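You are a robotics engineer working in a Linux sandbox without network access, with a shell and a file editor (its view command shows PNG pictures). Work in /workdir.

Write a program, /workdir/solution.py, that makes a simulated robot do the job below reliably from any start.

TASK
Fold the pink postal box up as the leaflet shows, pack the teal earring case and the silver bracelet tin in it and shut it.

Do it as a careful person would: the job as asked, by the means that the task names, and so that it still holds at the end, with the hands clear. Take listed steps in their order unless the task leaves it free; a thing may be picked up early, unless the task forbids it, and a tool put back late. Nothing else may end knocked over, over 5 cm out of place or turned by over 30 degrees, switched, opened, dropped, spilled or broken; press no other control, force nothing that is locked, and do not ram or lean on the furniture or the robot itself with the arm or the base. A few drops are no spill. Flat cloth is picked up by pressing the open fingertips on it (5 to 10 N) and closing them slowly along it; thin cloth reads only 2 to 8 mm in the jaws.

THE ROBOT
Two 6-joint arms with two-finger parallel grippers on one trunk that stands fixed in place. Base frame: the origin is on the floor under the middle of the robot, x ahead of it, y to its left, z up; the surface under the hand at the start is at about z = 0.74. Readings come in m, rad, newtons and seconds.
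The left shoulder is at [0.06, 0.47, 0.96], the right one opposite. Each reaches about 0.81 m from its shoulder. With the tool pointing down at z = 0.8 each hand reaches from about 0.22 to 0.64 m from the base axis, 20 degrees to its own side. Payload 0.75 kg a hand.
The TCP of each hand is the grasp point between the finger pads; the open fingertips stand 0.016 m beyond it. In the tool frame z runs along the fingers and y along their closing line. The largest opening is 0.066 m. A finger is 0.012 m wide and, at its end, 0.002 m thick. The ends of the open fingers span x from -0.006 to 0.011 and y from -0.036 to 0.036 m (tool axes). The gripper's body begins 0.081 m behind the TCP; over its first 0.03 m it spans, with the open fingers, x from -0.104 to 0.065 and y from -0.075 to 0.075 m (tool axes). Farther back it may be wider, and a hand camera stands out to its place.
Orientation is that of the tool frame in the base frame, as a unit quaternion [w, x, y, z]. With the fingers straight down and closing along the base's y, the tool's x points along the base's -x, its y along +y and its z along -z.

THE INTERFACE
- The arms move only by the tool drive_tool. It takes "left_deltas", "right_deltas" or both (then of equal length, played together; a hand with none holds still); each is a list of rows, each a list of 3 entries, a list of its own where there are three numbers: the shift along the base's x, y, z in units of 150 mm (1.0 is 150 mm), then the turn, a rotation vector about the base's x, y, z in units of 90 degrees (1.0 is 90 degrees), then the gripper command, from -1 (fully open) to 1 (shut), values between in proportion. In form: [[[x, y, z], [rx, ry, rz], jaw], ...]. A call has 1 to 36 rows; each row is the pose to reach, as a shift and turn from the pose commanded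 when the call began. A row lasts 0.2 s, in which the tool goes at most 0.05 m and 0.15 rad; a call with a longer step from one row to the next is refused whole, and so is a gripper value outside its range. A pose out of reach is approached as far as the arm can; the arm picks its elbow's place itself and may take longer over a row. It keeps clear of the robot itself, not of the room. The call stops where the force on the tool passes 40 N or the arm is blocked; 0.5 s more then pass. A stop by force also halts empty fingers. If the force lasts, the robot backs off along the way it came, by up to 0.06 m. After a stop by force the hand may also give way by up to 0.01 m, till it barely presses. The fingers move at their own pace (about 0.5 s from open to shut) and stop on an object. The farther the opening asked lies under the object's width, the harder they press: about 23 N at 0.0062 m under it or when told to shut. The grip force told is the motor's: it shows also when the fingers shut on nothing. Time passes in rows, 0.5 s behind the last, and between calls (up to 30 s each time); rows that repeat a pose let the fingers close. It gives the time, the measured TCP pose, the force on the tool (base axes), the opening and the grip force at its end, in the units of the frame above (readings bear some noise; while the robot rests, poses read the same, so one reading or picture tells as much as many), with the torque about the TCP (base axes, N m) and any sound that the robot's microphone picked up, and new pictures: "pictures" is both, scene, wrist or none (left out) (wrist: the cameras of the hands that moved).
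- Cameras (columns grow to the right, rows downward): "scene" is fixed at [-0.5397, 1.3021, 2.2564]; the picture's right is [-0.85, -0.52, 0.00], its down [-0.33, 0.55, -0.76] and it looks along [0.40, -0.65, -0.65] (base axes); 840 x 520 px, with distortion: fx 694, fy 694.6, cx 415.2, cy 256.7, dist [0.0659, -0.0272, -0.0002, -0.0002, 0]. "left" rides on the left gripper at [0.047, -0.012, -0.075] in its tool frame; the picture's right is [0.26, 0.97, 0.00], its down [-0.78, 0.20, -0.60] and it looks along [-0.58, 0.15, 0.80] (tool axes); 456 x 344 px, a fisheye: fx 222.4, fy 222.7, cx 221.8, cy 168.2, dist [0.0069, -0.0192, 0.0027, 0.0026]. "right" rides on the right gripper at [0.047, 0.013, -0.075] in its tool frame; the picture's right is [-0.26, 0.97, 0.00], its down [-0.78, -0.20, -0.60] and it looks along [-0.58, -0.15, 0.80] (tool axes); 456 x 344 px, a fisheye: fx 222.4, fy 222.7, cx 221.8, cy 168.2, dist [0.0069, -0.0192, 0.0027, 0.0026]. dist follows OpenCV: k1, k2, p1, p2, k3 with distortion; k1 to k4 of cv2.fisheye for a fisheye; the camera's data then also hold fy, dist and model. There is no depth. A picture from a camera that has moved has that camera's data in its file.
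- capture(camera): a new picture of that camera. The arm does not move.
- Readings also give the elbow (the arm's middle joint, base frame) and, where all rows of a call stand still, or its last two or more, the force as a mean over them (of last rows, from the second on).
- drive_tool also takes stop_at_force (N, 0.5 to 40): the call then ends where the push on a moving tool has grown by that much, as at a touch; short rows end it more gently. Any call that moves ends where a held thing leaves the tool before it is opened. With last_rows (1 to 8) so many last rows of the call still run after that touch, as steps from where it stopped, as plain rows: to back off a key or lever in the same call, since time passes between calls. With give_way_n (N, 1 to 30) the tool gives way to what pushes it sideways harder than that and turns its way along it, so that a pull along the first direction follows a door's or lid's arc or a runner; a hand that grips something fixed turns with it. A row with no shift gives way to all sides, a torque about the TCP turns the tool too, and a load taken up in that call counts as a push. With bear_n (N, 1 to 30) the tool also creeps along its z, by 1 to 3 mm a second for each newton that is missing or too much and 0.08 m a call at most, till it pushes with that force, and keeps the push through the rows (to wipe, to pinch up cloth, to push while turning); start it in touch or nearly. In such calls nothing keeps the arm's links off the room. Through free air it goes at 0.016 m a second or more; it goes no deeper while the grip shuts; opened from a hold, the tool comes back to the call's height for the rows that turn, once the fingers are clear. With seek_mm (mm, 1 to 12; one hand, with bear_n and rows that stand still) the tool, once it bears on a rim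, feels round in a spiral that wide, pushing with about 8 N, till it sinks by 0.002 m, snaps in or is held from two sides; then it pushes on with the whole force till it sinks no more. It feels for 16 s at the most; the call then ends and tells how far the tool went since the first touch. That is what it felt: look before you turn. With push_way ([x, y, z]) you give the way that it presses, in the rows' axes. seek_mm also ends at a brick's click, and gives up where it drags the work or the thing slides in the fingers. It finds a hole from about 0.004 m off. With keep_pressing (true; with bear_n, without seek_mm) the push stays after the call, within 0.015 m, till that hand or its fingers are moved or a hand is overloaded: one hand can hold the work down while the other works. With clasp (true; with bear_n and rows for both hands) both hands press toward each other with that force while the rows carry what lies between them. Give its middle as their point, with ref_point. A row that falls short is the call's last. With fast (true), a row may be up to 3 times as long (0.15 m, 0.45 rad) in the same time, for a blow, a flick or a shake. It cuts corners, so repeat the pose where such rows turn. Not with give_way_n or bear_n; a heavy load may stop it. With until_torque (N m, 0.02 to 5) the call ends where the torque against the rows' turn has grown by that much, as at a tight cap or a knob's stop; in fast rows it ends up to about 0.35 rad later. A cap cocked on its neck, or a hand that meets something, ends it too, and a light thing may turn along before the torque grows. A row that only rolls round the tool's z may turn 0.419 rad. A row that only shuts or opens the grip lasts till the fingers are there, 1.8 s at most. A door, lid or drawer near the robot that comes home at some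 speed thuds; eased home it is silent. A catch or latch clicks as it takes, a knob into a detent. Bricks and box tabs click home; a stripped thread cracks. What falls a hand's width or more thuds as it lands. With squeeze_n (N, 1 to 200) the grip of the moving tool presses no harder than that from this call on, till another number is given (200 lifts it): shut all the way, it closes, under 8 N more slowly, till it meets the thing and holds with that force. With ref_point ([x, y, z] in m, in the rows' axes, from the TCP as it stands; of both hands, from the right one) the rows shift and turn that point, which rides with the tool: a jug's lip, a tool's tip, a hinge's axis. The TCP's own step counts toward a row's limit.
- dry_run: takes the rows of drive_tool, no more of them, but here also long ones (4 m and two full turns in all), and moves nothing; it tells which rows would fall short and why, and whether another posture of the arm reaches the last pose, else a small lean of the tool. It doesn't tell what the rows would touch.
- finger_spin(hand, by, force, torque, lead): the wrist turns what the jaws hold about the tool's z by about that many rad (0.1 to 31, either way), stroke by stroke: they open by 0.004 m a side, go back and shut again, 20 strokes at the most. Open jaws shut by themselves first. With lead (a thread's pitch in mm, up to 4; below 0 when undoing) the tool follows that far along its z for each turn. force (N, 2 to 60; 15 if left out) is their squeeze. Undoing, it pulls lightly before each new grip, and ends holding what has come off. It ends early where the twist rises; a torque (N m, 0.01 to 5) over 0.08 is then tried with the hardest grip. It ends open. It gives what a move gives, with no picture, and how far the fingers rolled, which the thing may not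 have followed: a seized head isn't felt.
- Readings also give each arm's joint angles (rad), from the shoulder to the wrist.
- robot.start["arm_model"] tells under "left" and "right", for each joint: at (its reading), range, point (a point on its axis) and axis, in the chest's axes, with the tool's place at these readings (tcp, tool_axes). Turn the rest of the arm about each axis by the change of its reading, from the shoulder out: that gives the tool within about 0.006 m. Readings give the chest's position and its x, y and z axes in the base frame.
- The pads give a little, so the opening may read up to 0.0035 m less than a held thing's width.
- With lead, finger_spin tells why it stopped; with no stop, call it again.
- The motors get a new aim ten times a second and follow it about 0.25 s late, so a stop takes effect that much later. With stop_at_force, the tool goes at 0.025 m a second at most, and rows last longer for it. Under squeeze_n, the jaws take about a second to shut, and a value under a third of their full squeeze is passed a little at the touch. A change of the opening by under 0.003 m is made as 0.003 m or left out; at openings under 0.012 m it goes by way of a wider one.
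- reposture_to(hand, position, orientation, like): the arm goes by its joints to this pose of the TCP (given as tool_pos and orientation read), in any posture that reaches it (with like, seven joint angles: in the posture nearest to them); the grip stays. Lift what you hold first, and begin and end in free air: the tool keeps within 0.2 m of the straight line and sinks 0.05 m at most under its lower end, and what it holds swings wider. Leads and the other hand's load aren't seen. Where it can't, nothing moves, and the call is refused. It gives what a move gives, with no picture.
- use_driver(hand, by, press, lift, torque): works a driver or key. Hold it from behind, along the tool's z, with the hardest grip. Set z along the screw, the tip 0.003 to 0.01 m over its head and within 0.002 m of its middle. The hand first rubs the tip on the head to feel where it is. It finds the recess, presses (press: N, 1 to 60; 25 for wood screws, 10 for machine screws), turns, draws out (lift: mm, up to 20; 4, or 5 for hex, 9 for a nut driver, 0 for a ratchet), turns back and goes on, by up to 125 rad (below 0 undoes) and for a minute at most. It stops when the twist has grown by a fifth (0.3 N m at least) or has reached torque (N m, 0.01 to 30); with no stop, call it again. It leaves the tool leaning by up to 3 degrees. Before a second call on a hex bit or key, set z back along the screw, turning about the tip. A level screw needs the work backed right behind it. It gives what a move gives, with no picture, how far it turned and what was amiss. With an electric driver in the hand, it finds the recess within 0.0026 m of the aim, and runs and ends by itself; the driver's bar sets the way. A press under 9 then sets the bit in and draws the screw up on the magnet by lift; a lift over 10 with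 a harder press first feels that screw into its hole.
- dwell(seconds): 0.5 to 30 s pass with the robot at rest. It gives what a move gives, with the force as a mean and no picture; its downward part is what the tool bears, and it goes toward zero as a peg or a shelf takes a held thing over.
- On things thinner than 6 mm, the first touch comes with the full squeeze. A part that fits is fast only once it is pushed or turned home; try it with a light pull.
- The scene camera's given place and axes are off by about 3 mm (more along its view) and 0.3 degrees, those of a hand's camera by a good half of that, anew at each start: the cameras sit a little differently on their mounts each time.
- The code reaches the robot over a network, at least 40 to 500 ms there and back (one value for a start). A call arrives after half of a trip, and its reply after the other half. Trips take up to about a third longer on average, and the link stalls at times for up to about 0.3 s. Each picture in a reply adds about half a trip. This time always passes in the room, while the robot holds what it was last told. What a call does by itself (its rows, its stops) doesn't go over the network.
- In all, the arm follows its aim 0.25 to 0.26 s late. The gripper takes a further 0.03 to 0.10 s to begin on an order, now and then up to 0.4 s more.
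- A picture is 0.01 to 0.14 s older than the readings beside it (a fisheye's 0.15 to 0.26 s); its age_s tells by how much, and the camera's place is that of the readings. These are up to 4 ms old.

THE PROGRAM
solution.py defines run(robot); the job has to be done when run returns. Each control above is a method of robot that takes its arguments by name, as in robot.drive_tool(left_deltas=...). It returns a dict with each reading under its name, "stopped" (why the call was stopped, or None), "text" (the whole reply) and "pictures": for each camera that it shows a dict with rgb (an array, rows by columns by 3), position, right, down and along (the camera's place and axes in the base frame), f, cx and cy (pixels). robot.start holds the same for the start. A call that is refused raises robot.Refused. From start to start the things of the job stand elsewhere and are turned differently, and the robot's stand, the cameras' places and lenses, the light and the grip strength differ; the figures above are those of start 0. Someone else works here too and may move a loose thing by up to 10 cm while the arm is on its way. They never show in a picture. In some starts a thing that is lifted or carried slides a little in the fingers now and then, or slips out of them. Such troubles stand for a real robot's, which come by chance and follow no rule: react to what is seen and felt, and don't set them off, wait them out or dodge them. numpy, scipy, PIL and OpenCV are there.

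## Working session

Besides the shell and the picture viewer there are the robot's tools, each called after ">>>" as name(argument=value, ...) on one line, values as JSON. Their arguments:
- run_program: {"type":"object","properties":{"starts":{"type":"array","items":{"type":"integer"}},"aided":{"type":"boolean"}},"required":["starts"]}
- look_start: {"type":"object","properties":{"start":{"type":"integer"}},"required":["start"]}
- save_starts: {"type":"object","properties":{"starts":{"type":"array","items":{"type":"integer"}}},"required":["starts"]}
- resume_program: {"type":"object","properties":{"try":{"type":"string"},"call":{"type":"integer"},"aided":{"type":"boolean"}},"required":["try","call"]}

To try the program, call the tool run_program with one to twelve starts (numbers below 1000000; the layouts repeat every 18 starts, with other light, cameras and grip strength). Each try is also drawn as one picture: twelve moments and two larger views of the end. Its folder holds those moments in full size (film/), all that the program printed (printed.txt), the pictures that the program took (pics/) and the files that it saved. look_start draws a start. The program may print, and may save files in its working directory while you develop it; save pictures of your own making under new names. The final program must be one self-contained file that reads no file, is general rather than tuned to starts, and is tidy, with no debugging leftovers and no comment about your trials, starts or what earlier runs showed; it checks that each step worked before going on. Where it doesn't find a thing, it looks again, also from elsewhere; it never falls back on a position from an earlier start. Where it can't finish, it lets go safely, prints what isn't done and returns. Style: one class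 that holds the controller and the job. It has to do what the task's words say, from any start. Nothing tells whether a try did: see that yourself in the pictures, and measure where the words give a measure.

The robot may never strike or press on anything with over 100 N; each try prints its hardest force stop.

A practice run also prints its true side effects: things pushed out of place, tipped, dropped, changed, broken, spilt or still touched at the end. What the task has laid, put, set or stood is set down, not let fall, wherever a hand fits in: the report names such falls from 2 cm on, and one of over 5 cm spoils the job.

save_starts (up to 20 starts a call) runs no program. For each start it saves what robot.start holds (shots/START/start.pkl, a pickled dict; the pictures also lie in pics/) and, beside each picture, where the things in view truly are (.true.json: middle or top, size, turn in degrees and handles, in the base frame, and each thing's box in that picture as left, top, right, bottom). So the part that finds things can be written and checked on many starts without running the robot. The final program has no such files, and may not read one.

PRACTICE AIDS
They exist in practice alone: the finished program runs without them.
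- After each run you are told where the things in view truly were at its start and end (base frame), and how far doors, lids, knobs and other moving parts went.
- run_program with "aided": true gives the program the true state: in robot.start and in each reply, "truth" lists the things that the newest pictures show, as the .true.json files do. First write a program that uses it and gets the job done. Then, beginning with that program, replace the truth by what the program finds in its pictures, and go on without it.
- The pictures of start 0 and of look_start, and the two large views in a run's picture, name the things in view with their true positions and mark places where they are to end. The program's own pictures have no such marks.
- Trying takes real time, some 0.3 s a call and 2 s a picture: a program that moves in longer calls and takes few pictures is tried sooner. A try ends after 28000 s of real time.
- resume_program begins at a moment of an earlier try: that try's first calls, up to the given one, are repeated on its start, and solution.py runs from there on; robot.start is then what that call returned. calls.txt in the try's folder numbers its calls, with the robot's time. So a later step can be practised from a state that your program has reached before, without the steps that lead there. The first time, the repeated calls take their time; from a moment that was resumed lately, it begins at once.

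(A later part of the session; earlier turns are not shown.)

```bash
cd /workdir; cat src/e_look.py src/f_job.py src/z_run.py
```

```text
    # ---------------------------------------------------------------- seeing

    def camera(self, h, q, c=None):
        c = self.calib[h] if c is None else c
        return self.true_pose(h, q, c) @ self.mount[h] @ nudge(c[14:])

    def view(self, h):
        """What hand h's camera shows now, with the robot masked out."""
        pic = (self.now.get('pictures') or {}).get(h) or self.call('capture', camera=h)['pictures'][h]
        q, g = self.ik(h, camera_pose(pic) @ inv(self.mount[h])), OTHER[h]
        view = View(pic, self.camera(h, q), h, q)
        fingers = [apply(self.true_pose(h, q), (FINGER + EY * self.now[h + '_grip_width'] / 2) * [1, k, 1]) for k in (1, -1)]
        view.hide_robot(fingers, *self.balls(g, self.tool(g), self.now[g + '_grip_width']))
        return view

    @staticmethod
    def match_box(views, angles, middle, span, yaws, cell):
        pieces = [apply(f, o) for f, o in zip(panel_frames(angles).values(), FINE_OUTLINES)]
        return match(views, [(lambda view: view.card, TABLE, pieces)], middle, span, yaws, cell, .03,
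                     views[0].T[:3, 3] - [*middle, TABLE])

    def match_near(self, view, angles, span, turns):
        return self.match_box([view], angles, self.box[:2, 3], span, heading(self.box) + np.radians(np.linspace(-turns, turns, 17)), .004)[0]

    @staticmethod
    def match_leaflet(views):
        """The leaflet is known by its rows of pink drawings and its foot, whose middle is its place."""
        rows = ((.045, (-.1, .1), .07), (.135, (-.15, -.05, .05, .15), .055), (.215, (-.15, -.05, .05, .15), .055))
        layers = [(lambda view: view.card, TABLE + v * np.cos(LEAFLET_LEAN),
                   [oblong(u, v * np.sin(LEAFLET_LEAN), size, .035) for u in us]) for v, us, size in rows]
        layers.append((lambda view: -2 * view.wood, TABLE, [oblong(0, .03, LEAFLET[0], .06)]))
        return match(views, layers, (.55, 0), (.4, .65), np.radians(np.arange(-180, 0, 3)), .007, .025)

    @staticmethod
    def match_pad(views):
        layers = [(quality, TABLE + PAD[2], [oblong(0, 0, *PAD[:2])])
                  for quality in (lambda view: np.where(view.dark, 1, -view.wood), lambda view: view.teal)]
        return match(views, layers, (.55, 0), (.33, .65), np.radians(np.arange(0, 180, 4)), .005, .025)

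    def survey(self):
        """Find the blank, the leaflet and the pad, and learn the arms' errors from views of the blank."""
        self.sync({h: self.ik(h, raised(T, max(0, 1.08 - T[2, 3]))) for h in HANDS for T in [self.reading(h)]})
        views = []
        for gazes in (((.3, .22, 20, 28), (.28, .19, 0, 0), (.3, .42, -25, 20), (.3, .42, 0, 0)),
                      ((.36, .45, 40, 10), (.4, .3, -50, 0), (.22, .25, -10, -8), (.3, .42, -10, 35))):
            for x, y, yaw, tilt in gazes:
                aims = {h: pose((x, -SIDE[h] * y, 1.1), turn(EZ, -SIDE[h] * yaw) @ turn(-EY, tilt) @ DOWN) for h in HANDS}
                self.play({h: self.swing(h, [self.ik(h, T)], OPEN) for h, T in aims.items()}, pictures='wrist')
                views += [self.view(h) for h in HANDS]
            self.box, contrast = self.match_box(views, self.angles, (.45, 0), (.3, .55), np.radians(np.arange(0, 360, 5)), .008)
            if contrast > .5 and self.match_pad(views)[1] > .25 and self.match_leaflet(views)[1] > .25:
                break
        if contrast < .3:
            raise Stuck('the blank is not to be seen')
        self.calibrate([sighting for view in views for sighting in self.sight(view, .006)])
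        self.mark_out(views, .035)
        for view in views[-2:]:
            self.lens[view.hand], view.cover = view, view.hidden
        self.study()
        self.mark_out(views, .008)

    def mark_out(self, views, margin):
        """Note what the hands and the box must keep off, and what is known to be desk."""
        for view in views:
            view.T = self.camera(view.hand, view.q)
        (self.pad, _), (leaflet, contrast) = self.match_pad(views), self.match_leaflet(views)
        self.note('marks', self.pad, _, leaflet, contrast)
        self.blocks['pad'] = self.pad, -np.r_[PAD[:2], 0] / 2 - margin / 2, np.r_[PAD[:2], .054] / 2 + margin / 2
        corners = [apply(self.box, oblong(0, 0, .19, .14)), apply(self.box, np.outer((-.13, .17), EY)), apply(self.pad, oblong(0, 0, *PAD[:2]))]
        if contrast > .2:
            half = LEAFLET[0] / 2
            self.blocks['leaflet'] = leaflet @ pose(R=rot(-EX * LEAFLET_LEAN)), \
                np.array([-half, 0, 0]) - margin, np.array([half, .17, LEAFLET[1]]) + margin
            corners.append(apply(leaflet, oblong(0, .05, 2 * half, .1)))
        self.desk = ConvexHull(np.concatenate(corners)[:, :2]).equations

    def viewpoints(self, target, distances):
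        """Hand poses (box frame) whose camera has the target in the clear part of its picture."""
        tilt, azimuth, roll, distance = np.array(list(product((5, 20, 35, 50), range(0, 360, 30), range(0, 360, 30), distances))).T
        R = turn(EZ, azimuth) @ turn(EY, tilt) @ DOWN @ turn(EZ, roll)
        T = pose(target - R @ unit([-.35, 0, 1]) * distance[:, None], R)
        return self.task(np.stack([T, raised(T, -.03)], 1), np.zeros(len(T)), np.full(2, OPEN), [{}, {}], 0)

    def study(self):
        """Calibrate on close views of the flat blank from postures that differ much; it must lie still meanwhile."""
        for _ in range(3):
            sightings, spots = [], self.viewpoints(np.array([0, .03, 0]), (.13, .16, .2))
            for h in HANDS:
                self.park(OTHER[h])
                i, cost = self.ranked(h, self.box, spots)
                poses = self.box @ spots.paths[i[cost < cost[0] + 1], 0]
                q, chosen = self.ik(h, poses) * [2, 2, 2, 1, 1, .5], [0]
                for _ in range(6):
                    chosen.append(np.linalg.norm(q[:, None] - q[chosen], axis=2).min(1).argmax())
                for k in sorted(chosen, key=lambda k: q[k, 5]):
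                    self.travel(h, poses[k], OPEN, pictures='wrist')
                    sightings += self.sight(self.view(h), .004)
            if sightings:
                view, seen, _ = max(sightings[:4], key=lambda sighting: np.linalg.det(sighting[2]))
                self.travel(view.hand, self.true_pose(view.hand, view.q), OPEN, pictures='wrist')
                again = self.sight(self.view(view.hand), .004)
                shift = [gap(v.T @ inv(s), view.T @ inv(seen))[:2] for v, s, _ in again]
                self.note('still', shift, [s[0].hand[0] for s in sightings])
                if again and np.linalg.norm(shift) < .005:
                    return self.calibrate(sightings)
            for h in HANDS:
                self.park(h)
            self.box = self.match_box([self.view(h) for h in HANDS], self.angles, self.box[:2, 3], .15,
                                      heading(self.box) + np.radians(np.arange(-45, 46, 3)), .006)[0]
        raise Stuck('the blank cannot be measured')

    def sight(self, view, off):
        """Where the flat blank shows a view's camera to have stood (box frame), and the weight of that."""
        doubt = np.r_[[1e-5] * (len(NAMES) + 2), [off] * 3, [6 * off] * 3]
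        fit = max((fit_box([view], box, self.angles, doubt) for box in (self.box, self.match_near(view, self.angles, .05, 9))),
                  key=lambda fit: fit.score)
        self.note('sight', view, fit)
        if fit.share < .6 or fit.count < 40:
            return []
        seen = inv(fit.box) @ fit.cameras[0]
        floor = np.array([.0007] * 3 + [.002] * 3) * max(1, seen[2, 3] / .25) ** 2
        spread = np.linalg.inv(fit.info[-6:, -6:] - .99 * np.diag(doubt[-6:] ** -2)) + np.diag(floor ** 2)
        return [(view, seen, np.linalg.inv(np.linalg.cholesky(spread)))]

    def calibrate(self, sightings):
        """Fit the errors of both arms, and the blank's place, to the sightings of this and of earlier places."""
        self.sightings.append((self.box, sightings))
        scale = np.r_[CALIB_DOUBT, CALIB_DOUBT, [.05, .05, .2] * len(self.sightings)]

        def unpack(x):
            steps = (x * scale)[40:].reshape(-1, 3)
            return dict(zip(HANDS, (x * scale)[:40].reshape(2, 20))), [slid(box, s) for (box, _), s in zip(self.sightings, steps)]

        def errors(x):
            calib, boxes = unpack(x)
            return np.concatenate([x] + [weight @ gap(self.camera(view.hand, view.q, calib[view.hand]), box @ seen)
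                                         for box, (_, group) in zip(boxes, self.sightings) for view, seen, weight in group])

        fit = least_squares(errors, np.zeros(len(scale)), loss='soft_l1', f_scale=2, max_nfev=12)
        self.calib, boxes = unpack(fit.x)
        self.box = boxes[-1]
        self.note('calib', fit.fun[len(scale):])

    def doubt(self, slack, loose, views=0):
        """How far the box's place, its angles and the cameras may be off."""
        angles = [12 if name in loose else 2 if self.angles[name] and name not in self.locked else .01 for name in LINKS]
        return np.r_[slack, slack, 6 * slack, np.radians(angles), ([.0015] * 3 + [.007] * 3) * views]

    @staticmethod
    def try_angles(views, best, name, low, high, doubt):
        for guess in np.linspace(low, high, int((high - low) / 20) + 2):
            if abs(guess - best.angles[name]) > 12:
                best = max(best, fit_box(views, best.box, {**best.angles, name: guess}, doubt), key=lambda fit: fit.score)
        return best

    def estimate(self, views, box, angles, slack, wary=False):
        """The box's pose and angles that fit the views best. Loose creases are tried over their whole range;
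        so are, if wary, those that move a panel whose edges do not show where they should."""
        doubt = self.doubt(slack, self.loose, len(views))
        best = fit_box(views, box, angles, doubt)
        for name, (low, high) in self.loose.items():
            best = self.try_angles(views, best, name, low, high, doubt)
        for name in LINKS if wary and best.share > .5 else ():
            moved = [panel for panel in best.misfits if name in lineage(panel)]
            if moved and name not in self.locked:
                fit = self.try_angles(views, best, name, -30 * ('ear' in name), 100, self.doubt(slack, [name, *moved, *self.loose], len(views)))
                self.note('wary', name, round(fit.score - best.score), round(fit.angles[name]))
                best = fit if fit.score > best.score + 12 else best
        rolled = best.angles['top'] + best.angles['inner']       # two creases too close to be told apart
        best.angles.update(top=rolled / 2, inner=rolled / 2)
        return best

    def look(self, h, slack=.004):
        """Take the box's pose as hand h sees it; that cancels what is left of the arm's error."""
        view = self.view(h)
        fit = self.estimate([view], self.box, self.angles, slack)
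        self.note('look', [view], fit)
        if fit.share < .45 and fit.count > 10 * fit.share:
            raise Stuck('the box is not where it was')
        self.box = view.T @ inv(fit.cameras[0]) @ fit.box
        self.angles.update({name: fit.angles[name] for name in self.loose})

    def overlook(self, distances, hands):
        """Views of the hands from where the box's place and its loose creases show best."""
        frames, known = box_frames(self.box, self.angles), np.diag(self.doubt(.002, self.loose) ** -2.)
        middles = {name: apply(f, o.mean(0)) for name, f, o in zip(NAMES, frames, FINE_OUTLINES)}
        spots = self.viewpoints(apply(inv(self.box), np.mean([middles[name] for name in ['floor', *self.loose]], 0)), distances)
        for h in hands:
            self.let_go(h)
        order = sorted(hands, key=lambda h: self.tool(h)[2, 3])
        for h in order:
            i, cost = (a[:500:8] for a in self.ranked(h, self.box, spots))
            poses, infos = self.box @ spots.paths[i, 0], []
            if h == order[-1]:
                cost = cost + 4 * self.crowding(h, poses[:, None], OPEN, OTHER[h], self.tool(OTHER[h])[None], OPEN)[:, 0]
            for T in poses:
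                *_, ends, J, _ = self.lens[h].slopes(frames, T @ self.mount[h])
                infos.append(known + (J.T * np.where(ends, .1, .03)) @ J)
            k = np.argmax(np.linalg.slogdet(infos)[1] - 3 * cost - .4 * np.abs(self.ik(h, poses) - self.aim[h]).max(1))
            self.travel(h, poses[k], OPEN)
            known = infos[k]
        return [self.view(h) for h in hands]

    def inspect(self, slack=.008, hands=HANDS):
        """Measure the box's place and angles afresh; look again from farther off where it does not show as thought."""
        for distances in ((.16, .21), (.26, .31), (.2, .36)):
            views = self.overlook(distances, hands)
            fit = self.estimate(views, self.box, self.angles, slack, True)
            if fit.share < .7:
                fit = max([fit] + [self.estimate(views, self.match_near(view, angles, .13, 40), angles, .01, True)
                                   for view in views for angles in (self.angles, self.former)], key=lambda fit: fit.score)
            self.note('inspect', views, fit)
            if fit.share > .4:
                self.box, self.angles = fit.box, {name: a if abs(a) > 2.5 else 0. for name, a in fit.angles.items()}
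            if fit.share > .6:
                self.loose = {}
                return
        raise Stuck('the box cannot be made out')

    # ---------------------------------------------------------------- the job

    def recover(self):
        """After a stop: make the commands known again and draw both hands back from the card."""
        self.sync({h: self.ik(h, self.reading(h)) for h in HANDS})
        for h in filter(self.held.get, HANDS):
            self.move(h, self.tool(h), push=-12 * EZ)
        for h in sorted(HANDS, key=self.held.get):
            T, self.held[h] = self.tool(h), False
            if self.load and self.load.hand == h:
                self.put_back()
            elif T[2, 3] < TABLE + .2:
                width = min(self.now[h + '_grip_width'] * 1.5 + .012, OPEN)
                self.follow(h, [(U, width, np.zeros(3)) for U in (T, T, raised(T @ pose(-.04 * EZ), .01), raised(T @ pose(-.06 * EZ), .06))])

    def attempt(self, what, action):
        """Whether an action ran to its end; if not, the hands are free again."""
        try:
            action()
            return True
        except Stuck as trouble:
            print(f'{what}: {trouble}')
        for _ in range(3):
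            try:
                self.recover()
                return False
            except Stuck as trouble:
                print(f'drawing back: {trouble}')
        raise Stuck('the hands do not come free')

    def achieve(self, what, done, action, tries=5):
        """Do a step, and do it again until it is seen to have worked."""
        for _ in range(tries):
            if done():
                return
            self.note('step', what)
            self.former = dict(self.angles)
            self.attempt(what, action)
            if not any(self.attempt('looking at the box', self.inspect) for _ in range(3)):
                raise Stuck('the box cannot be made out')
        if not done():
            raise Stuck(f'{what} did not work')

    def steps(self):
        """The leaflet's steps: what is to be done, the test of it, and the action."""
        def reaches(least, *names):
            return lambda: self.bent(*names) >= least

        far = sorted(((1, '+'), (-1, '-')), key=lambda side: -side[0] * self.box[0, 0])
        for k, mark in far:
            spots = [(-k * x, y, 0) for x in (5, 30, 55) for y in (-40, -20, 0, 20, 40)]
            yield 'raising a side', reaches(84.5, 'side' + mark), \
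                partial(self.fold_flap, 'side' + mark, (-40, -20, 0, 20, 40), spots, 89, 153)
        for (_, mark), (ear, least, goal, first) in product(far[::-1], (('back ear', 82, 90, 163), ('front ear', 78, 85, 155))):
            yield 'turning an ear in', reaches(least, ear + mark), partial(self.fold_ear, ear + mark, goal, first)
        yield 'lifting the inner wall', reaches(11, 'front', 'top', 'inner'), self.lift_inner
        rolled = reaches(255, 'front', 'top', 'inner')
        yield 'locking the inner wall', lambda: bool(self.locked), lambda: self.pinch_front() if rolled() else self.roll_front()
        for k, mark in far:
            spots = [(-k * x, y, 0) for x in (-10, 20, 50) for y in (140, 160, 180, 200, 220)]
            yield 'raising a wing', reaches(88, 'wing' + mark), partial(self.fold_flap, 'wing' + mark, [20 * k], spots, 95, 167)
        spots = [(x, y, 0) for x in (-30, 0, 30) for y in (135, 150, 165)]
        yield 'raising the flap', reaches(42, 'flap'), partial(self.fold_flap, 'flap', (-30, -15, 0, 15, 30), spots, 52, 104)
        yield 'raising the back wall', reaches(15, 'back'), self.raise_back
        for name in ITEMS:
            yield 'packing the ' + name, partial(self.packed.__contains__, name), partial(self.pack, name)
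        yield 'shutting the lid', reaches(174, 'back', 'lid'), lambda: self.press_lid() if reaches(160, 'back', 'lid')() else self.shut()

    def work(self):
        undone = [('finding the blank',), ('folding, packing and shutting the box',)]
        try:
            self.survey()
            undone = list(self.steps())
            while undone:
                self.achieve(*undone[0])
                del undone[0]
            print('The box is folded, packed and shut.')
        except Stuck as trouble:
            print(f'Given up: {trouble}. Not done:', ', '.join(step[0] for step in undone))
        for clear in [self.recover] * bool(undone) + [partial(self.park, h) for h in HANDS]:
            try:
                clear()
            except Stuck as trouble:
                print(f'drawing back: {trouble}')


def run(robot):
    BoxPacker(robot).work()
```

```bash
cd /workdir; cat src/e_pack.py src/e_shut.py; cat dev/dev2.py; cat d.sh e.sh
```

```text
    # ---------------------------------------------------------------- packing

    def ground(self, P):
        """Height of what lies under points: the box's floor, the pad or the desk."""
        on = [(np.abs(apply(inv(T), P))[..., :2] < half).all(-1)
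              for T, half in ((self.box, (.085, .06)), (self.pad, np.divide(PAD[:2], 2)))]
        return TABLE + np.select(on, (CARD, PAD[2]), 0)

    def locate(self, name, view, span):
        """Take an item's pose from a view, if it shows there."""
        (yaws, looks), T = ITEMS[name], self.items.get(name, self.pad)
        for reach, cell in ((span, .002), (.014, .0008)):
            top = self.ground(T[:3, 3]) + ITEM_HEIGHT
            T, contrast = match([view], [(quality, top, pieces) for quality, pieces in looks], T[:2, 3], reach,
                                np.radians(yaws), cell, .004)
        self.note('locate', name, view, T, contrast)
        if contrast > .35:
            self.items[name] = raised(T, self.ground(T[:3, 3]) - TABLE)
            self.blocks[name] = self.items[name], -np.r_[ITEM_WIDTH, ITEM_WIDTH, 0] / 2, np.r_[ITEM_WIDTH / 2, ITEM_WIDTH / 2, ITEM_HEIGHT]
        return contrast > .35

    def find(self, name):
        """Look for an item where it was last, then round that place from farther off."""
        last = self.items.get(name, self.pad)[:3, 3]
        for distance, offset in [(.22, 0), (.32, 0)] + [(.28, reach * way) for reach in (.09, .2) for way in CIRCLE[::6]]:
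            spots = self.viewpoints(apply(inv(self.box), last + offset), (distance,))
            slant = np.linalg.norm(apply(self.box @ spots.paths[:, 0], self.mount['left'][:3, 3])[:, 0, :2] - (last + offset)[:2], axis=1)
            plan = self.choose(self.box, spots._replace(costs=spots.costs + (3 * slant / distance) ** 2))
            if plan.cost < 12:
                self.travel(plan.hand, self.box @ spots.paths[plan.path, 0], OPEN, pictures='wrist')
                view = self.view(plan.hand)
                if {other: self.locate(other, view, .3) for other in ITEMS if other not in self.packed}[name]:
                    return
        raise Stuck(f'the {name} is not to be seen')

    def handling(self, places, grips, costs, touching):
        """Task of coming down with each of the grips on each of the places (item poses in the box frame)."""
        T = (places[:, None] @ grips).reshape(-1, 4, 4)
        return self.task(np.stack([raised(T, .07), T], 1), costs.ravel(), np.full(2, OPEN), [{}, {}], touching)

    def free_spots(self, h, name):
        """Item poses on the desk or the pad, near an item and nearer to hand h, and their costs."""
        P = self.items[name][:3, 3] + np.array(list(product(*[np.arange(-.24, .25, .02)] * 2, [0])))
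        rim = P[:, None] + .04 * CIRCLE
        P[:, 2] = self.ground(P)
        free = (self.off_desk(rim) == 0).all(1) & (self.ground(rim) == P[:, 2:]).all(1) \
            & (self.room_clearance(rim + .02 * EZ, 0) > .005) & (np.abs(apply(inv(self.box), P) - .1 * EY)[:, :2] > (.14, .22)).any(1)
        P = P[free]
        cost = (np.maximum(0, np.linalg.norm((P - self.shoulder[h])[:, :2], axis=1) - .5) / .07) ** 2
        P, cost = P[np.argsort(cost)[:12]], np.sort(cost)[:12]
        return pose(P[:, None], turn(EZ, np.arange(0, 360, 30))).reshape(-1, 4, 4), np.repeat(cost, 12)

    def pack(self, name):
        """Set an item down on the box's floor; one that can only be gripped aslant is first fetched nearer."""
        self.blocks.pop('pad', None)
        self.find(name)
        del self.blocks[name]
        lean, ramp = np.array(list(product(range(-50, 51, 10), (0, -7, 7)))).T
        grips = by_tip(EZ * (3 + np.abs(ramp[:, None]) / 2) * MM, turn(EX, ramp) @ DOWN @ turn(EY, lean))
        turns = pose(R=turn(EZ, np.arange(0, 360, 90 if len(ITEMS[name][0]) > 1 else 15)))
        slant = (lean / 40) ** 2 + (ramp / 5) ** 2
        take = self.handling(inv(self.box) @ self.items[name] @ turns, grips, np.zeros((len(turns), len(grips))), .02)
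        h = self.choose(self.box, take).hand
        effort = np.full((len(turns), len(grips)), 99.)
        order, cost = self.ranked(h, self.box, take)
        effort.flat[take.picks[order]] = cost
        taken = [T[0, 3] for T in self.packed.values()]
        places = np.array([pose((x, .003, CARD), turn(EZ, yaw)) for yaw in (0, 180)
                           for x in ([np.clip(-np.sign(taken[0]) * .072 + taken[0], -.046, .046)] if taken else (-.036, .036))])
        put = self.handling(places, grips, np.tile(effort.min(0) + slant, (len(places), 1)), .02)._replace(hands=[h])
        direct = put.costs.min() < 3
        if direct:
            plan = self.arrange(put)
        else:
            places, costs = self.free_spots(h, name)
            if not len(places):
                raise Stuck(f'no room to fetch the {name} to')
            put = self.handling(inv(self.box) @ places, grips, costs[:, None] + effort.min(0) + slant, .02)._replace(hands=[h])
            plan = self.choose(self.box, put)
        k = put.picks[plan.path] % len(grips)
        self.note('pack', h, direct, lean[k], ramp[k], effort.min(0)[k], plan.cost)
        if plan.cost > 20:
            raise Stuck(f'the {name} is out of reach')
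        self.park(OTHER[h])
        self.take(h, name, turns[effort[:, k].argmin()] @ grips[k])
        if direct:
            self.travel(h, self.box @ raised(put.paths[plan.path, 1], .1), pictures='wrist')
            self.look(h)
        self.set_down(h, self.box @ put.paths[plan.path, 1])
        if self.locate(name, self.view(h), .03):
            T = inv(self.box) @ self.items[name]
            if (np.abs(T[:2, 3] - (0, .004)) < (.05, .02)).all():
                self.packed[name] = T
                del self.blocks[name]

    def take(self, h, name, grip):
        """Look at an item from just above it, grip it and lift it."""
        before = self.items[name]
        self.travel(h, raised(before @ grip, .07), OPEN, pictures='wrist')
        seen = self.locate(name, self.view(h), .05)
        self.blocks.pop(name, None)
        off = gap(self.items[name], before)
        off[5] = (off[5] + np.pi / 4) % (np.pi / 2) - np.pi / 4
        if not seen or np.linalg.norm(off[:2]) > .02 or abs(off[5]) > .25:
            raise Stuck(f'the {name} is not where it was')
        T = shifted(before, off) @ grip
        self.move(h, raised(T, .025))
        self.settle(h)
        self.move(h, T, .04)
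        self.settle(h, 2 * MM, 1)
        self.move(h, T, .3, 0., rest=5)
        self.show('grip', h)
        if abs(self.now[h + '_grip_width'] - ITEM_WIDTH) > .008:
            raise Stuck(f'the {name} is not in the fingers')
        self.load = Load(h, name, T, grip)
        self.move(h, raised(T, .04))

    def set_down(self, h, T):
        self.travel(h, raised(T, .1 if self.ground(T[:3, 3]) == TABLE + CARD else .04))
        self.move(h, raised(T, .012))
        self.settle(h)
        if self.now[h + '_grip_width'] < ITEM_WIDTH - .012:
            raise Stuck(f'the {self.load.name} has slipped out')
        self.move(h, T, .02, push=(0, 0, -3))
        self.show('down', h)
        self.items[self.load.name], self.load = T @ inv(self.load.grip), None
        self.move(h, T, .3, self.now[h + '_grip_width'] + .008, rest=4)
        self.move(h, raised(T, .11), pictures='wrist')

    def put_back(self):
        """Set what a hand still holds down where it was taken; what has fallen is sought under the hand."""
        h, name, source, grip = self.load
        if self.now[h + '_grip_width'] > ITEM_WIDTH - .012:
            self.move(h, raised(self.tool(h), .03), width=0.)
            self.set_down(h, source)
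        else:
            self.items[name], self.load = slid(self.tool(h) @ inv(grip)), None
            self.move(h, raised(self.tool(h), .08), width=OPEN)

    # ---------------------------------------------------------------- shutting

    def touch(self, stroke, name, s, ramp, width=0., force=0., **angles):
        """Way with a fingertip on a panel's outer face, s mm from its crease, when the box has these angles."""
        F = inv(stroke.frame) @ panel_frames({**self.angles, **angles})[name]
        out, _, up = apply(F, np.array([s, 0, -1.5 if width else -3]) * MM) / MM
        return stroke.at(out, up, ramp, width, force * F[:3:2, 2], -1)

    def press_on(self, h, stroke, ways):
        """Go through ways against a spring; what the hand is held back at each is made up at the next."""
        stroke.offset = np.zeros(2)
        for T, width, push in ways:
            self.run_stroke(h, [(pose(stroke.frame[:3, :3:2] @ stroke.offset * MM) @ T, width, push)])
            lack = (T - inv(self.box) @ self.tool(h))[:3, 3] @ stroke.frame[:3, :3:2] / MM
            stroke.offset = np.clip(stroke.offset + .6 * lack, -15, 15)
            self.note('lack', lack.round())
            self.show('push', h)

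    def shut(self):
        """One hand pushes the lid over and backs the box; the other tucks the flap in and presses the lid home."""
        pusher, tucker = Stroke(CREASES['back'], (-15, 0, 15), (0,)), Stroke(CREASES['front'], (-15, 0, 15), (0, -8, 8))
        on_lid, on_flap, tucker.width = partial(self.touch, pusher, 'lid'), partial(self.touch, tucker, 'flap'), 0.

        def cup(lid):
            """One finger on the lid and the other behind the upright back wall."""
            span = (50 * np.cos(np.radians(lid)) + 10, 50 * np.sin(np.radians(lid)) + 1.5)
            return on_lid(50, np.degrees(np.arctan2(*span)), np.hypot(*span), 4, back=90, lid=lid)

        back, lid, flap = (self.angles[name] for name in ('back', 'lid', 'flap'))
        states = [{'back': max(b, back), 'lid': min(max(l, lid), 50)} for b, l in ((45, 0), (60, 2), (75, 4), (88, 20))]

        def over():
            return [on_lid(110, 55, 20, back=back - 12), on_lid(92, 55, 20, back=back - 8)] + [
                on_lid(*way, **state) for way, state in zip(((80, 55, 20), (60, 55, 30, 1), (52, 58, 45, 2), (50, 60, 56, 4)), states)] \
                + [cup(38), cup(54)]

        swept = [{'back': 90, 'lid': a} for a in (38, 54)]
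        push = self.stroke_task(pusher, over(), [{}] * 2 + states + swept, .1)
        tuck = self.stroke_task(tucker, [tucker.at(3, 50, 50)] + [on_flap(40, 35, back=90, lid=a, flap=b) for a, b in ((50, flap), (68, 106))],
                                [swept[1], swept[1], {'back': 90, 'lid': 68, 'flap': 106}, swept[0]], .03)
        plan = self.arrange(push, tuck._replace(coupling=((pusher.grid[push.picks, :1] - tucker.grid[tuck.picks, 0]) / 20) ** 2))
        h, g = plan.hand, OTHER[plan.hand]
        pusher.pick, tucker.pick = push.picks[plan.path], tuck.picks[plan.others[0]]
        self.note('shut', h, pusher.grid[pusher.pick], tucker.grid[tucker.pick])

        self.travel(g, self.box @ tucker.at(45, 110, 30)[0], OPEN, pictures='wrist')
        self.look(g)
        self.run_stroke(g, [tucker.at(20, 50, 50), tucker.at(4, 50, 50)], .1)
        self.settle(g, 2 * MM)
        self.push[g] = self.box[:3, 1] / 2
        self.travel(h, self.box @ over()[0][0], .02)
        self.loose.update(back=(85, 90), lid=(40, 65), flap=(40, 60))
        self.box = self.box @ pose(-EY * np.clip(self.tip(g, tucker)[0] - .5, 0, 12) * MM)
        self.run_stroke(h, over()[1:3], rest=0)
        self.press_on(h, pusher, over()[3:6] + [cup(a) for a in (29, 38, 46, 54, 54)])
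        self.angles.update(back=89., lid=52.)
        self.show('stop', g)
        self.run_stroke(g, [tucker.at(20, 50, 50)], .01, 0)
        self.show('free', h)
        self.run_stroke(g, [tucker.at(60, 60, 45), tucker.at(90, 130, 30)], .1, 0)
        self.inspect(.006, [g])
        for bent in (107, 111, 115):
            if self.angles['lid'] < 61:
                self.travel(g, self.box @ raised(on_flap(44, 35)[0], .04), 0.)
                self.run_stroke(g, [on_flap(44, 35, flap=self.angles['flap'] - 12)])
                self.settle(g)
                for way in [on_flap(r, 35, 0, force, flap=a) for r, force, a in ((44, 1, 62), (42, 2, 85), (38, 3, bent))]:
                    self.run_stroke(g, [way], .04, 1)
                    self.show('bend', g)
            else:
                self.travel(g, self.box @ tucker.at(40, 90, 35)[0], 0.)
                self.run_stroke(g, [tucker.at(10, 72, 35), on_flap(36, 35, 0, 3, flap=bent)], .04)
            for lid in [a for a in (56, 62, 68, 73) if a > self.angles['lid']]:
                self.run_strokes({h: cup(lid), g: on_flap(min(38, 168 - 2 * lid), 35, 0, 3, lid=lid, flap=bent)})
                self.show('in', g)
            self.loose.update(back=(85, 90), lid=(62, 78), flap=(55, 105))
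            self.angles.update(lid=72., flap=100.)
            self.run_stroke(g, [tucker.at(30, 85, 35), tucker.at(70, 130, 30)], .08, 0)
            self.inspect(.006, [g])
            if self.angles['flap'] < 82:
                self.loose.update(lid=(40, 65))
                self.run_stroke(h, [cup(52)], .04)
                self.inspect(.006, [g])
            elif self.angles['back'] + self.angles['lid'] > 157:
                break
        else:
            raise Stuck('the flap does not go in')
        self.loose.update(back=(85, 90), lid=(55, 95), flap=(40, 100))
        self.travel(g, self.box @ tucker.at(-22, 135, 30)[0], 0.)
        self.run_stroke(g, [tucker.at(-22, 95, 30)], rest=0)
        self.run_stroke(g, [tucker.at(-22, 62, 30, push=(0, -3)), tucker.at(-22, 53, 30, push=(0, -6))], .03, 12)
        self.show('down', g)
        self.run_stroke(h, [on_lid(55, 40, 60, back=70, lid=60), on_lid(100, 40, 60, back=55, lid=55)], .08, 0)
        self.run_stroke(g, [tucker.at(-22, 70, 30), tucker.at(-10, 130, 30)], .05, 0)
        self.angles.update(lid=92., flap=86.)

    def press_lid(self):
        """Press home a lid whose flap is in."""
        stroke = Stroke(CREASES['front'], (-15, 0, 15), (10, 25, -5))
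        task = self.stroke_task(stroke, [stroke.at(-22, up, width=0) for up in (110, 55)], [{}, {'lid': 90}], .03)
        plan = self.arrange(task)
        h, stroke.pick, stroke.width = plan.hand, task.picks[plan.path], 0.
        self.travel(h, self.box @ stroke.at(-22, 135)[0], 0.)
        self.loose.update(back=(60, 90), lid=(55, 95))
        self.run_stroke(h, [stroke.at(-22, 95), stroke.at(-22, 62, push=(0, -3)), stroke.at(-22, 53, push=(0, -8))], .03, 12)
        self.run_stroke(h, [stroke.at(-22, 70), stroke.at(-22, 130)], .05, 0)
        self.angles.update(lid=92., flap=86.)
import sys, pickle, os, glob, time, copy
SRC=''.join(open(f).read() for f in sorted(glob.glob('/workdir/src/[a-y]_*.py')))
_p=f'/tmp/_all_{os.getpid()}.py'; open(_p,'w').write(SRC)
exec(compile(SRC,_p,'exec'))
sys.path.insert(0,'/workdir/dev')
np.set_printoptions(suppress=True,precision=3,linewidth=200)
TN={'back wall':'back','front wall':'front','left side':'side-','right side':'side+','wall top':'top','inner wall':'inner','left back ear':'back ear-','right back ear':'back ear+','left front ear':'front ear-','right front ear':'front ear+','lid':'lid','lid flap':'flap','left lid wing':'wing-','right lid wing':'wing+'}
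AB={'back ear-':'eB-','back ear+':'eB+','front ear-':'eF-','front ear+':'eF+','side-':'s-','side+':'s+','wing-':'w-','wing+':'w+'}
def flat_pose(x,y,yaw): return pose((x,y,TABLE),rot(EZ*yaw))
def fmt(v,n=0): return ','.join(f'{x:.{n}f}' for x in v)
class Dev(BoxPacker):
    """truth is only printed, never used"""
    quiet=True; tpose=None; stepno=0
    def __init__(s,robot):
        s.log=[('start',{},robot.start,None)]; s.ncall=0; s.states={}; s.fits=[]; s.shown={}; s.t0=time.time()
        if robot.start.get('t',1)==0: super().__init__(robot)
        else: s.robot=robot; s.now=robot.start
        s.T={}; s.tang={}; s.upd(robot.start); s.out=open('detail.txt','w')
    def p(s,*a): print(*a,file=s.out,flush=True)
    def upd(s,r):
        if r.get('truth'):
            s.seen={}
            for t in r['truth']:
                n=t['name'].replace('pink postal box','').strip(); s.T[n]=t
                if n in TN: s.tang[TN[n]]=t['now']; s.seen[TN[n]]=t
            if len(s.seen)>=3: s.tpose=s.fitbox()
    def titems(s):
        return {k:pose(np.array(s.T[n]['centre'])-EZ*.009,turn(EZ,s.T[n]['yaw'])) for k,n in (('case','teal earring case'),('tin','silver bracelet tin'))}
    def fitbox(s):
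        F=panel_frames(s.tang); A=np.array([F[n][:3,3] for n in s.seen]); B=np.array([t['pivot'] for t in s.seen.values()])
        a,b=A.mean(0),B.mean(0); A=A-a; B=B-b
        yaw=np.arctan2((A[:,0]*B[:,1]-A[:,1]*B[:,0]).sum(),(A[:,:2]*B[:,:2]).sum())
        p=b-rot(EZ*yaw)@a
        return flat_pose(p[0],p[1],yaw)
    def call(s,name,**k):
        r=super().call(name,**k); s.ncall+=1; s.upd(r)
        for l in r.get('text','').split('\n'):
            if l and "stops so far" not in l and not l.startswith(('left_','right_','chest','t:','left joints','right joints')) and name!='capture': s.p('   >>',s.ncall,l[:150])
        s.log.append((name,{},r,dict(tool={h:s.tool(h) for h in HANDS},box=s.box,tpose=s.tpose,tang=dict(s.tang),angles=dict(s.angles),n=s.ncall)))
        return r
    def save(s):
        s.states[s.ncall]=pickle.dumps({k:v for k,v in s.__dict__.items() if k not in('robot','log','states','sightings','lens','out','fits','t0')})
    def back(s,run,call,start=None):
        f=glob.glob(f'/workdir/runs/{run:03d}_start'+('*' if start is None else str(start)))[0]
        st=pickle.load(open(f+'/states.pkl','rb')); s.__dict__.update(pickle.loads(st[call])); s.now={k:v for k,v in s.now.items() if k!='pictures'}
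        s.lens={h:s.unpack(v) for h,v in st['lens'].items()}; s.sightings=[]; s.__dict__.setdefault('packed',{}); s.__dict__.setdefault('former',dict(s.angles)); s.__dict__.setdefault('locked',{n:89.6 for n in LINKS if n.startswith(('front','top','inner','side')) and s.clicks>1}); s.angles.update(s.locked)
        for v in s.lens.values(): v.cover=v.hidden
    def auto(s,*cands):
        t=s.now['t']
        for run,start,call in cands:
            st=pickle.load(open(glob.glob(f'/workdir/runs/{run:03d}_start{start}')[0]+'/states.pkl','rb'))
            if abs(pickle.loads(st[call])['now']['t']-t)<1.5 and np.allclose(pickle.loads(st[call])['now']['left_tool_pos'],s.now['left_tool_pos'],atol=2e-3): return s.back(run,call,start)
        raise Exception(f'no state at t={t}')
    @staticmethod
    def pack_view(v): return (v.pic,v.T,v.hand,v.q,v.hidden)
    @staticmethod
    def unpack(p):
        v=View(*p[:4]); v.hidden=p[4]; v.cover|=v.hidden; return v
    def dump(s):
        for e in s.log[1:]: e[2].pop('pictures',None); e[2].pop('truth',None)
        s.states['lens']={h:s.pack_view(v) for h,v in s.lens.items()}
        pickle.dump((s.log,s.mount),open('log.pkl','wb')); pickle.dump(s.states,open('states.pkl','wb')); pickle.dump(s.fits,open('fits.pkl','wb'))
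    def perr(s,B):
        if s.tpose is None: return ''
        d=gap(inv(s.tpose)@B,np.eye(4)); return f'{fmt(d[:3]*1e3)},{np.degrees(d[5]):.1f}'
    def note(s,what,*a):
        n=f'#{s.ncall}'
        if what=='step': s.save(); s.p(f'== {a[0]} {n} t={s.now["t"]:.0f} real={time.time()-s.t0:.0f}')
        elif what=='plan': s.p(f'plan {a[0].hand} {a[0].cost:.1f} at {fmt(s.box[:2,3],2)},{np.degrees(heading(s.box))%360:.0f}')
        elif what=='stroke': s.p(f'  stroke {fmt(a[0])} hold {fmt(apply(a[1],EZ*TIP)[:2]*1e3)} z {fmt(a[1][:3,2],1)}')
        elif what=='slide': s.p(f'slide {n} {a[0].hand} {a[0].cost:.1f} by {fmt(a[1][:2],2)},{np.degrees(a[1][2]):.0f}')
        elif what=='route':
            if a[0]>1.5: s.p(f'  route {n} cost {a[0]:.1f}')
        elif what=='sight': s.p(f'  sight {a[0].hand[0]} {a[1].share:.2f} {a[1].count}'); s.fits.append(dict(what=what,n=s.ncall,views=[s.pack_view(a[0])],fit=a[1]._asdict(),tpose=s.tpose,tang=dict(s.tang)))
        elif what=='still': s.p('still',np.array(a[0])*1e3,''.join(a[1]))
        elif what=='calib': s.p(f'calib {n} rms {np.sqrt(np.mean(a[0]**2)):.2f} box {s.perr(s.box)}',*[h[0]+' '+fmt(np.degrees(s.calib[h][:6]),1) for h in HANDS])
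        elif what=='marks': s.p(f'pad {fmt(a[0][:2,3],3)} {a[1]:.2f} leaflet {fmt(a[2][:2,3],3)},{np.degrees(heading(a[2])):.0f} {a[3]:.2f}')
        elif what in('look','inspect'):
            V,f=a; B=V[0].T@inv(f.cameras[0])@f.box if what=='look' else f.box
            ang=' '.join(f'{AB.get(k,k)}={v:.0f}'+(f'({s.tang[k]:.0f})' if k in s.tang else '')+('!' if abs(v-s.tang.get(k,v))>4 else '') for k,v in f.angles.items() if k in s.loose or what=='inspect' and abs(v-s.tang.get(k,v))>2.5)
            s.p(f'  {what} {n} {V[0].hand[0] if what=="look" else ""} sh {f.share:.2f} n {f.count} err {s.perr(B)} {ang}')
            s.fits.append(dict(what=what,n=s.ncall,views=[s.pack_view(v) for v in V],fit=f._asdict(),tpose=s.tpose,tang=dict(s.tang),box=s.box,angles=dict(s.angles),loose=dict(s.loose)))
        elif what=='locate':
            t=s.T.get({'earring case':'teal earring case','bracelet tin':'silver bracelet tin'}[a[0]])
            s.p(f'  locate {n} {a[0][-4:]} {a[3]:.2f} at {fmt(a[2][:2,3],3)}',f"err {fmt((a[2][:2,3]-t['centre'][:2])*1e3)},{(np.degrees(heading(a[2]))-t['yaw']+45)%90-45:.0f}" if t else '')
            s.fits.append(dict(what=what,n=s.ncall,name=a[0],views=[s.pack_view(a[1])],T=a[2],contrast=a[3],truth=t))
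        else: s.p(what,n,*a)
    def recover(s):
        import traceback; s.p('RECOVER',s.ncall,sys.exc_info()[1],[x.name for x in traceback.extract_tb(sys.exc_info()[2])[1:]]); super().recover()
    def show(s,label,h=None,y=0,cam=None):
        if s.quiet is True or s.quiet and label not in s.quiet or s.tpose is None: return
        for c in (cam or h or 'scene').split(): s.call('capture',camera=c)
        b=s.T.get('',{})
        txt=f"    {label:6s}#{s.ncall} box {s.perr(s.box)}"+(f" t{b['tilt']}" if b.get('tilt') else '')+' '+' '.join(f'{AB.get(k,k)}={v:.0f}' for k,v in s.tang.items() if abs(v-s.shown.get(k,0))>.8)
        s.shown.update({k:v for k,v in s.tang.items() if abs(v-s.shown.get(k,0))>.8})
        if h:
            T=inv(s.tpose)@s.tool(h); x=(4.5-5.5*np.tanh(8*T[2,0]))*MM
            txt+=f" | {h[0]} {fmt(apply(T,[x,y,TIP])*1000,1)} F {fmt(s.box[:3,:3].T@s.now[h+'_contact_force'])} w{s.now[h+'_grip_width']*1000:.0f}"
        s.p(txt)
    def work(s):
        super().work(); s.save(); s.p('END',s.ncall,'t',s.now['t'],'real',round(time.time()-s.t0))
    def go(s,first=0,last=99,tries=5):
        for k,step in enumerate(s.steps()):
            if first<=k<=last: s.stepno=k; s.achieve(*step,tries=tries)
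        s.save(); s.p('END',s.ncall,'t',s.now['t'],'real',round(time.time()-s.t0))
def main(robot,f):
    s=Dev(robot)
    try: f(s)
    except Stuck as e:
        import traceback; s.p('STUCK',s.ncall,e,[(x.name,x.lineno) for x in traceback.extract_tb(e.__traceback__)[2:]]); print('STUCK',e)
    finally: s.dump()
#!/bin/bash
# d.sh RUN [START] : detail of a run
d=$(ls -d /workdir/runs/$(printf %03d $1)_start${2:-*} | head -1); cut -c1-${W:-175} $d/detail.txt; tail -n 6 $d/printed.txt | cut -c1-200
#!/bin/bash
# e.sh RUN START FROMPATTERN [N lines]
./d.sh $1 $2 | grep -v "sight\|^wary\|^edge" | sed 's/top=90(8.)! inner=\(89\|90\)(9.)!//' | sed -n "/$3/,\$p" | head -${4:-60} | cut -c1-${W:-150}
```

>>> resume_program(try="071_start0", call=217, aided=true)

```text
start 0: the program ran to its end; ended at 757 s after 67 calls; force stops 0; side effects: none; picture: runs/078_start0/film.png
truly, at the start (base frame, m): pink postal box middle [0.348, 0.068, 0.741], turned 156.0 degrees; teal earring case middle [0.464, -0.348, 0.757], turned 91.0 degrees; pink postal box inside top [0.347, 0.067, 0.743], turned 156.0 degrees; silver bracelet tin middle [0.374, -0.34, 0.757], turned 85.0 degrees; pink postal box back wall middle [0.311, -0.014, 0.741], turned to -0.0 degrees (shut 90.0, open 0.0); pink postal box front wall middle [0.385, 0.151, 0.741], turned to -0.0 degrees (shut 90.0, open 0.0); pink postal box left side middle [0.453, 0.021, 0.741], turned to -0.0 degrees (shut 90.0, open 0.0); pink postal box right side middle [0.243, 0.116, 0.741], turned to -0.0 degrees (shut 90.0, open 0.0); pink postal box wall top middle [0.399, 0.181, 0.741], turned to -0.0 degrees (shut 90.0, open 0.0); pink postal box left back ear middle [0.417, -0.059, 0.741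], turned to 0.0 degrees (shut 90.0, open 0.0); pink postal box right back ear middle [0.207, 0.036, 0.741], turned to 0.0 degrees (shut 90.0, open 0.0); pink postal box left front ear middle [0.489, 0.101, 0.741], turned to -0.0 degrees (shut 90.0, open 0.0); pink postal box right front ear middle [0.279, 0.196, 0.741], turned to -0.0 degrees (shut 90.0, open 0.0); pink postal box inner wall middle [0.412, 0.21, 0.741], turned to -0.0 degrees (shut 90.0, open 0.0); pink postal box lid middle [0.275, -0.092, 0.741], turned to -0.0 degrees (shut 90.0, open 0.0); grey order pad middle [0.419, -0.344, 0.744], turned 85.0 degrees
truly, at the end (base frame, m): pink postal box middle [0.374, 0.032, 0.741], turned 180.0 degrees; teal earring case middle [0.464, -0.348, 0.757], turned 91.0 degrees; pink postal box inside top [0.374, 0.03, 0.743], turned 180.0 degrees; silver bracelet tin middle [0.374, -0.34, 0.757], turned 85.0 degrees; pink postal box left back ear middle [0.431, -0.026, 0.771], turned to 90.2 degrees (shut 90.0, open 0.0); pink postal box wall top middle [0.375, 0.09, 0.8], turned to 87.5 degrees (shut 90.0, open 0.0); pink postal box right back ear middle [0.317, -0.025, 0.77], turned to 91.4 degrees (shut 90.0, open 0.0); pink postal box back wall middle [0.374, -0.059, 0.742], turned to 0.0 degrees (shut 90.0, open 0.0); pink postal box right side middle [0.288, 0.032, 0.771], turned to 90.1 degrees (shut 90.0, open 0.0); pink postal box right front ear middle [0.318, 0.091, 0.77], turned to 89.6 degrees (shut 90.0, open 0.0); pink postal box inner wall middle [0.375, 0.087, 0.771], turned to 91.8 degrees (shut 90.0, open 0.0); pink postal box left side middle [0.461, 0.032, 0.771], turned to 89.6 degrees (shut 90.0, open 0.0); pink postal box front wall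 middle [0.375, 0.094, 0.771], turned to 89.5 degrees (shut 90.0, open 0.0); pink postal box lid middle [0.374, -0.144, 0.742], turned to -0.1 degrees (shut 90.0, open 0.0); pink postal box left lid wing middle [0.476, -0.148, 0.742], turned to 0.3 degrees (shut 90.0, open 0.0); pink postal box right lid wing middle [0.271, -0.147, 0.742], turned to 0.4 degrees (shut 90.0, open 0.0)
truly, parts that move: pink postal box back wall turns from 90 (shut) to 0 (open) degrees: -0 at the start, -0.7 to 0.4 on the way, 0 at the end; pink postal box front wall turns from 90 (shut) to 0 (open) degrees: -0 at the start, -0.1 to 90.7 on the way, 89.5 at the end; pink postal box left side turns from 90 (shut) to 0 (open) degrees: -0 at the start, -0 to 147 on the way, 89.6 at the end; pink postal box right side turns from 90 (shut) to 0 (open) degrees: -0 at the start, -0 to 151.8 on the way, 90.1 at the end; pink postal box wall top turns from 90 (shut) to 0 (open) degrees: -0 at the start, -0 to 97.9 on the way, 87.5 at the end; pink postal box left back ear turns from 90 (shut) to 0 (open) degrees: 0 at the start, -27.9 to 153.6 on the way, 90.2 at the end; pink postal box right back ear turns from 90 (shut) to 0 (open) degrees: 0 at the start, -47.1 to 156.1 on the way, 91.4 at the end; pink postal box left front ear turns from 90 (shut) to 0 (open) degrees: -0 at the start, -27.9 to 152.5 on the way, 89.6 at the end
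```

>>> resume_program(try="071_start10", call=217, aided=true)

```text
start 10: the program ran to its end; ended at 907 s after 103 calls; force stops 1, the hardest at 40 N; side effects: none; picture: runs/079_start10/film.png
truly, at the start (base frame, m): pink postal box middle [0.374, 0.208, 0.741], turned -169.0 degrees; teal earring case middle [0.648, -0.132, 0.757], turned 81.0 degrees; pink postal box inside top [0.374, 0.207, 0.743], turned -169.0 degrees; silver bracelet tin middle [0.562, -0.108, 0.757], turned 75.0 degrees; leaflet middle [0.628, 0.37, 0.873], turned -62.0 degrees; pink postal box left front ear middle [0.47, 0.317, 0.741], turned to -0.0 degrees (shut 90.0, open 0.0); pink postal box lid flap middle [0.424, -0.044, 0.741], turned to -0.0 degrees (shut 90.0, open 0.0); pink postal box wall top middle [0.35, 0.329, 0.741], turned to -0.0 degrees (shut 90.0, open 0.0); pink postal box right lid wing middle [0.308, 0.012, 0.741], turned to 0.0 degrees (shut 90.0, open 0.0); pink postal box front wall middle [0.356, 0.297, 0.741], turned to -0.0 degrees (shut 90.0, open 0.0); pink postal box inner wall middle [0.343, 0.36, 0.741], turned to -0.0 degrees (shut 90.0, open 0.0); pink postal box left side middle [0.487, 0.231, 0.741], turned to -0.0 degrees (shut 90.0, open 0.0); pink postal box lid middle [0.408, 0.035, 0.741], turned to -0.0 degrees (shut 90.0, open 0.0); pink postal box right back ear middle [0.278, 0.1, 0.741], turned to 0.0 degrees (shut 90.0, open 0.0); pink postal box back wall middle [0.392, 0.119, 0.741], turned to -0.0 degrees (shut 90.0, open 0.0); pink postal box left back ear middle [0.504, 0.145, 0.741], turned to 0.0 degrees (shut 90.0, open 0.0)
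truly, at the end (base frame, m): pink postal box middle [0.343, 0.093, 0.742], turned -177.0 degrees; teal earring case middle [0.648, -0.132, 0.757], turned 81.0 degrees; pink postal box inside top [0.343, 0.091, 0.743], turned -177.0 degrees; silver bracelet tin middle [0.562, -0.108, 0.757], turned 75.0 degrees; pink postal box right back ear middle [0.288, 0.032, 0.771], turned to 89.9 degrees (shut 90.0, open 0.0); pink postal box back wall middle [0.347, 0.002, 0.742], turned to 0.0 degrees (shut 90.0, open 0.0); pink postal box lid middle [0.351, -0.083, 0.742], turned to -0.0 degrees (shut 90.0, open 0.0); pink postal box right lid wing middle [0.249, -0.091, 0.742], turned to 0.2 degrees (shut 90.0, open 0.0); pink postal box wall top middle [0.34, 0.151, 0.801], turned to 69.7 degrees (shut 90.0, open 0.0); pink postal box left back ear middle [0.403, 0.038, 0.771], turned to 91.3 degrees (shut 90.0, open 0.0); pink postal box right side middle [0.256, 0.089, 0.771], turned to 89.4 degrees (shut 90.0, open 0.0); pink postal box inner wall middle [0.34, 0.147, 0.773], turned to 108.8 degrees (shut 90.0, open 0.0); pink postal box front wall middle [0.34, 0.155, 0.771], turned to 89.8 degrees (shut 90.0, open 0.0); pink postal box lid flap middle [0.355, -0.164, 0.741], turned to -0.0 degrees (shut 90.0, open 0.0); pink postal box right front ear middle [0.283, 0.148, 0.771], turned to 89.6 degrees (shut 90.0, open 0.0); pink postal box left side middle [0.43, 0.097, 0.771], turned to 88.5 degrees (shut 90.0, open 0.0)
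truly, parts that move: pink postal box left front ear turns from 90 (shut) to 0 (open) degrees: -0 at the start, -27.9 to 151.9 on the way, 89.6 at the end; pink postal box lid flap turns from 90 (shut) to 0 (open) degrees: -0 at the start, -0 to -0 on the way, -0 at the end; pink postal box wall top turns from 90 (shut) to 0 (open) degrees: -0 at the start, -0.1 to 98.6 on the way, 69.7 at the end; pink postal box right lid wing turns from 90 (shut) to 0 (open) degrees: 0 at the start, 0 to 0.3 on the way, 0.2 at the end; pink postal box front wall turns from 90 (shut) to 0 (open) degrees: -0 at the start, -0.1 to 90.5 on the way, 89.8 at the end; pink postal box inner wall turns from 90 (shut) to 0 (open) degrees: -0 at the start, -0 to 110.9 on the way, 108.8 at the end; pink postal box left side turns from 90 (shut) to 0 (open) degrees: -0 at the start, -0 to 146.3 on the way, 88.5 at the end; pink postal box lid turns from 90 (shut) to 0 (open) degrees: -0 at the start, -0.4 to 0.1 on the way, -0 at the end
locking the inner wall: the arm fell short
locking the inner wall: stopped in row 3 (right hand): the force on the tool passed its limit at 40 N (the readings are from after the stop); the commanded pose is now the measured one
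STUCK locking the inner wall did not work
```

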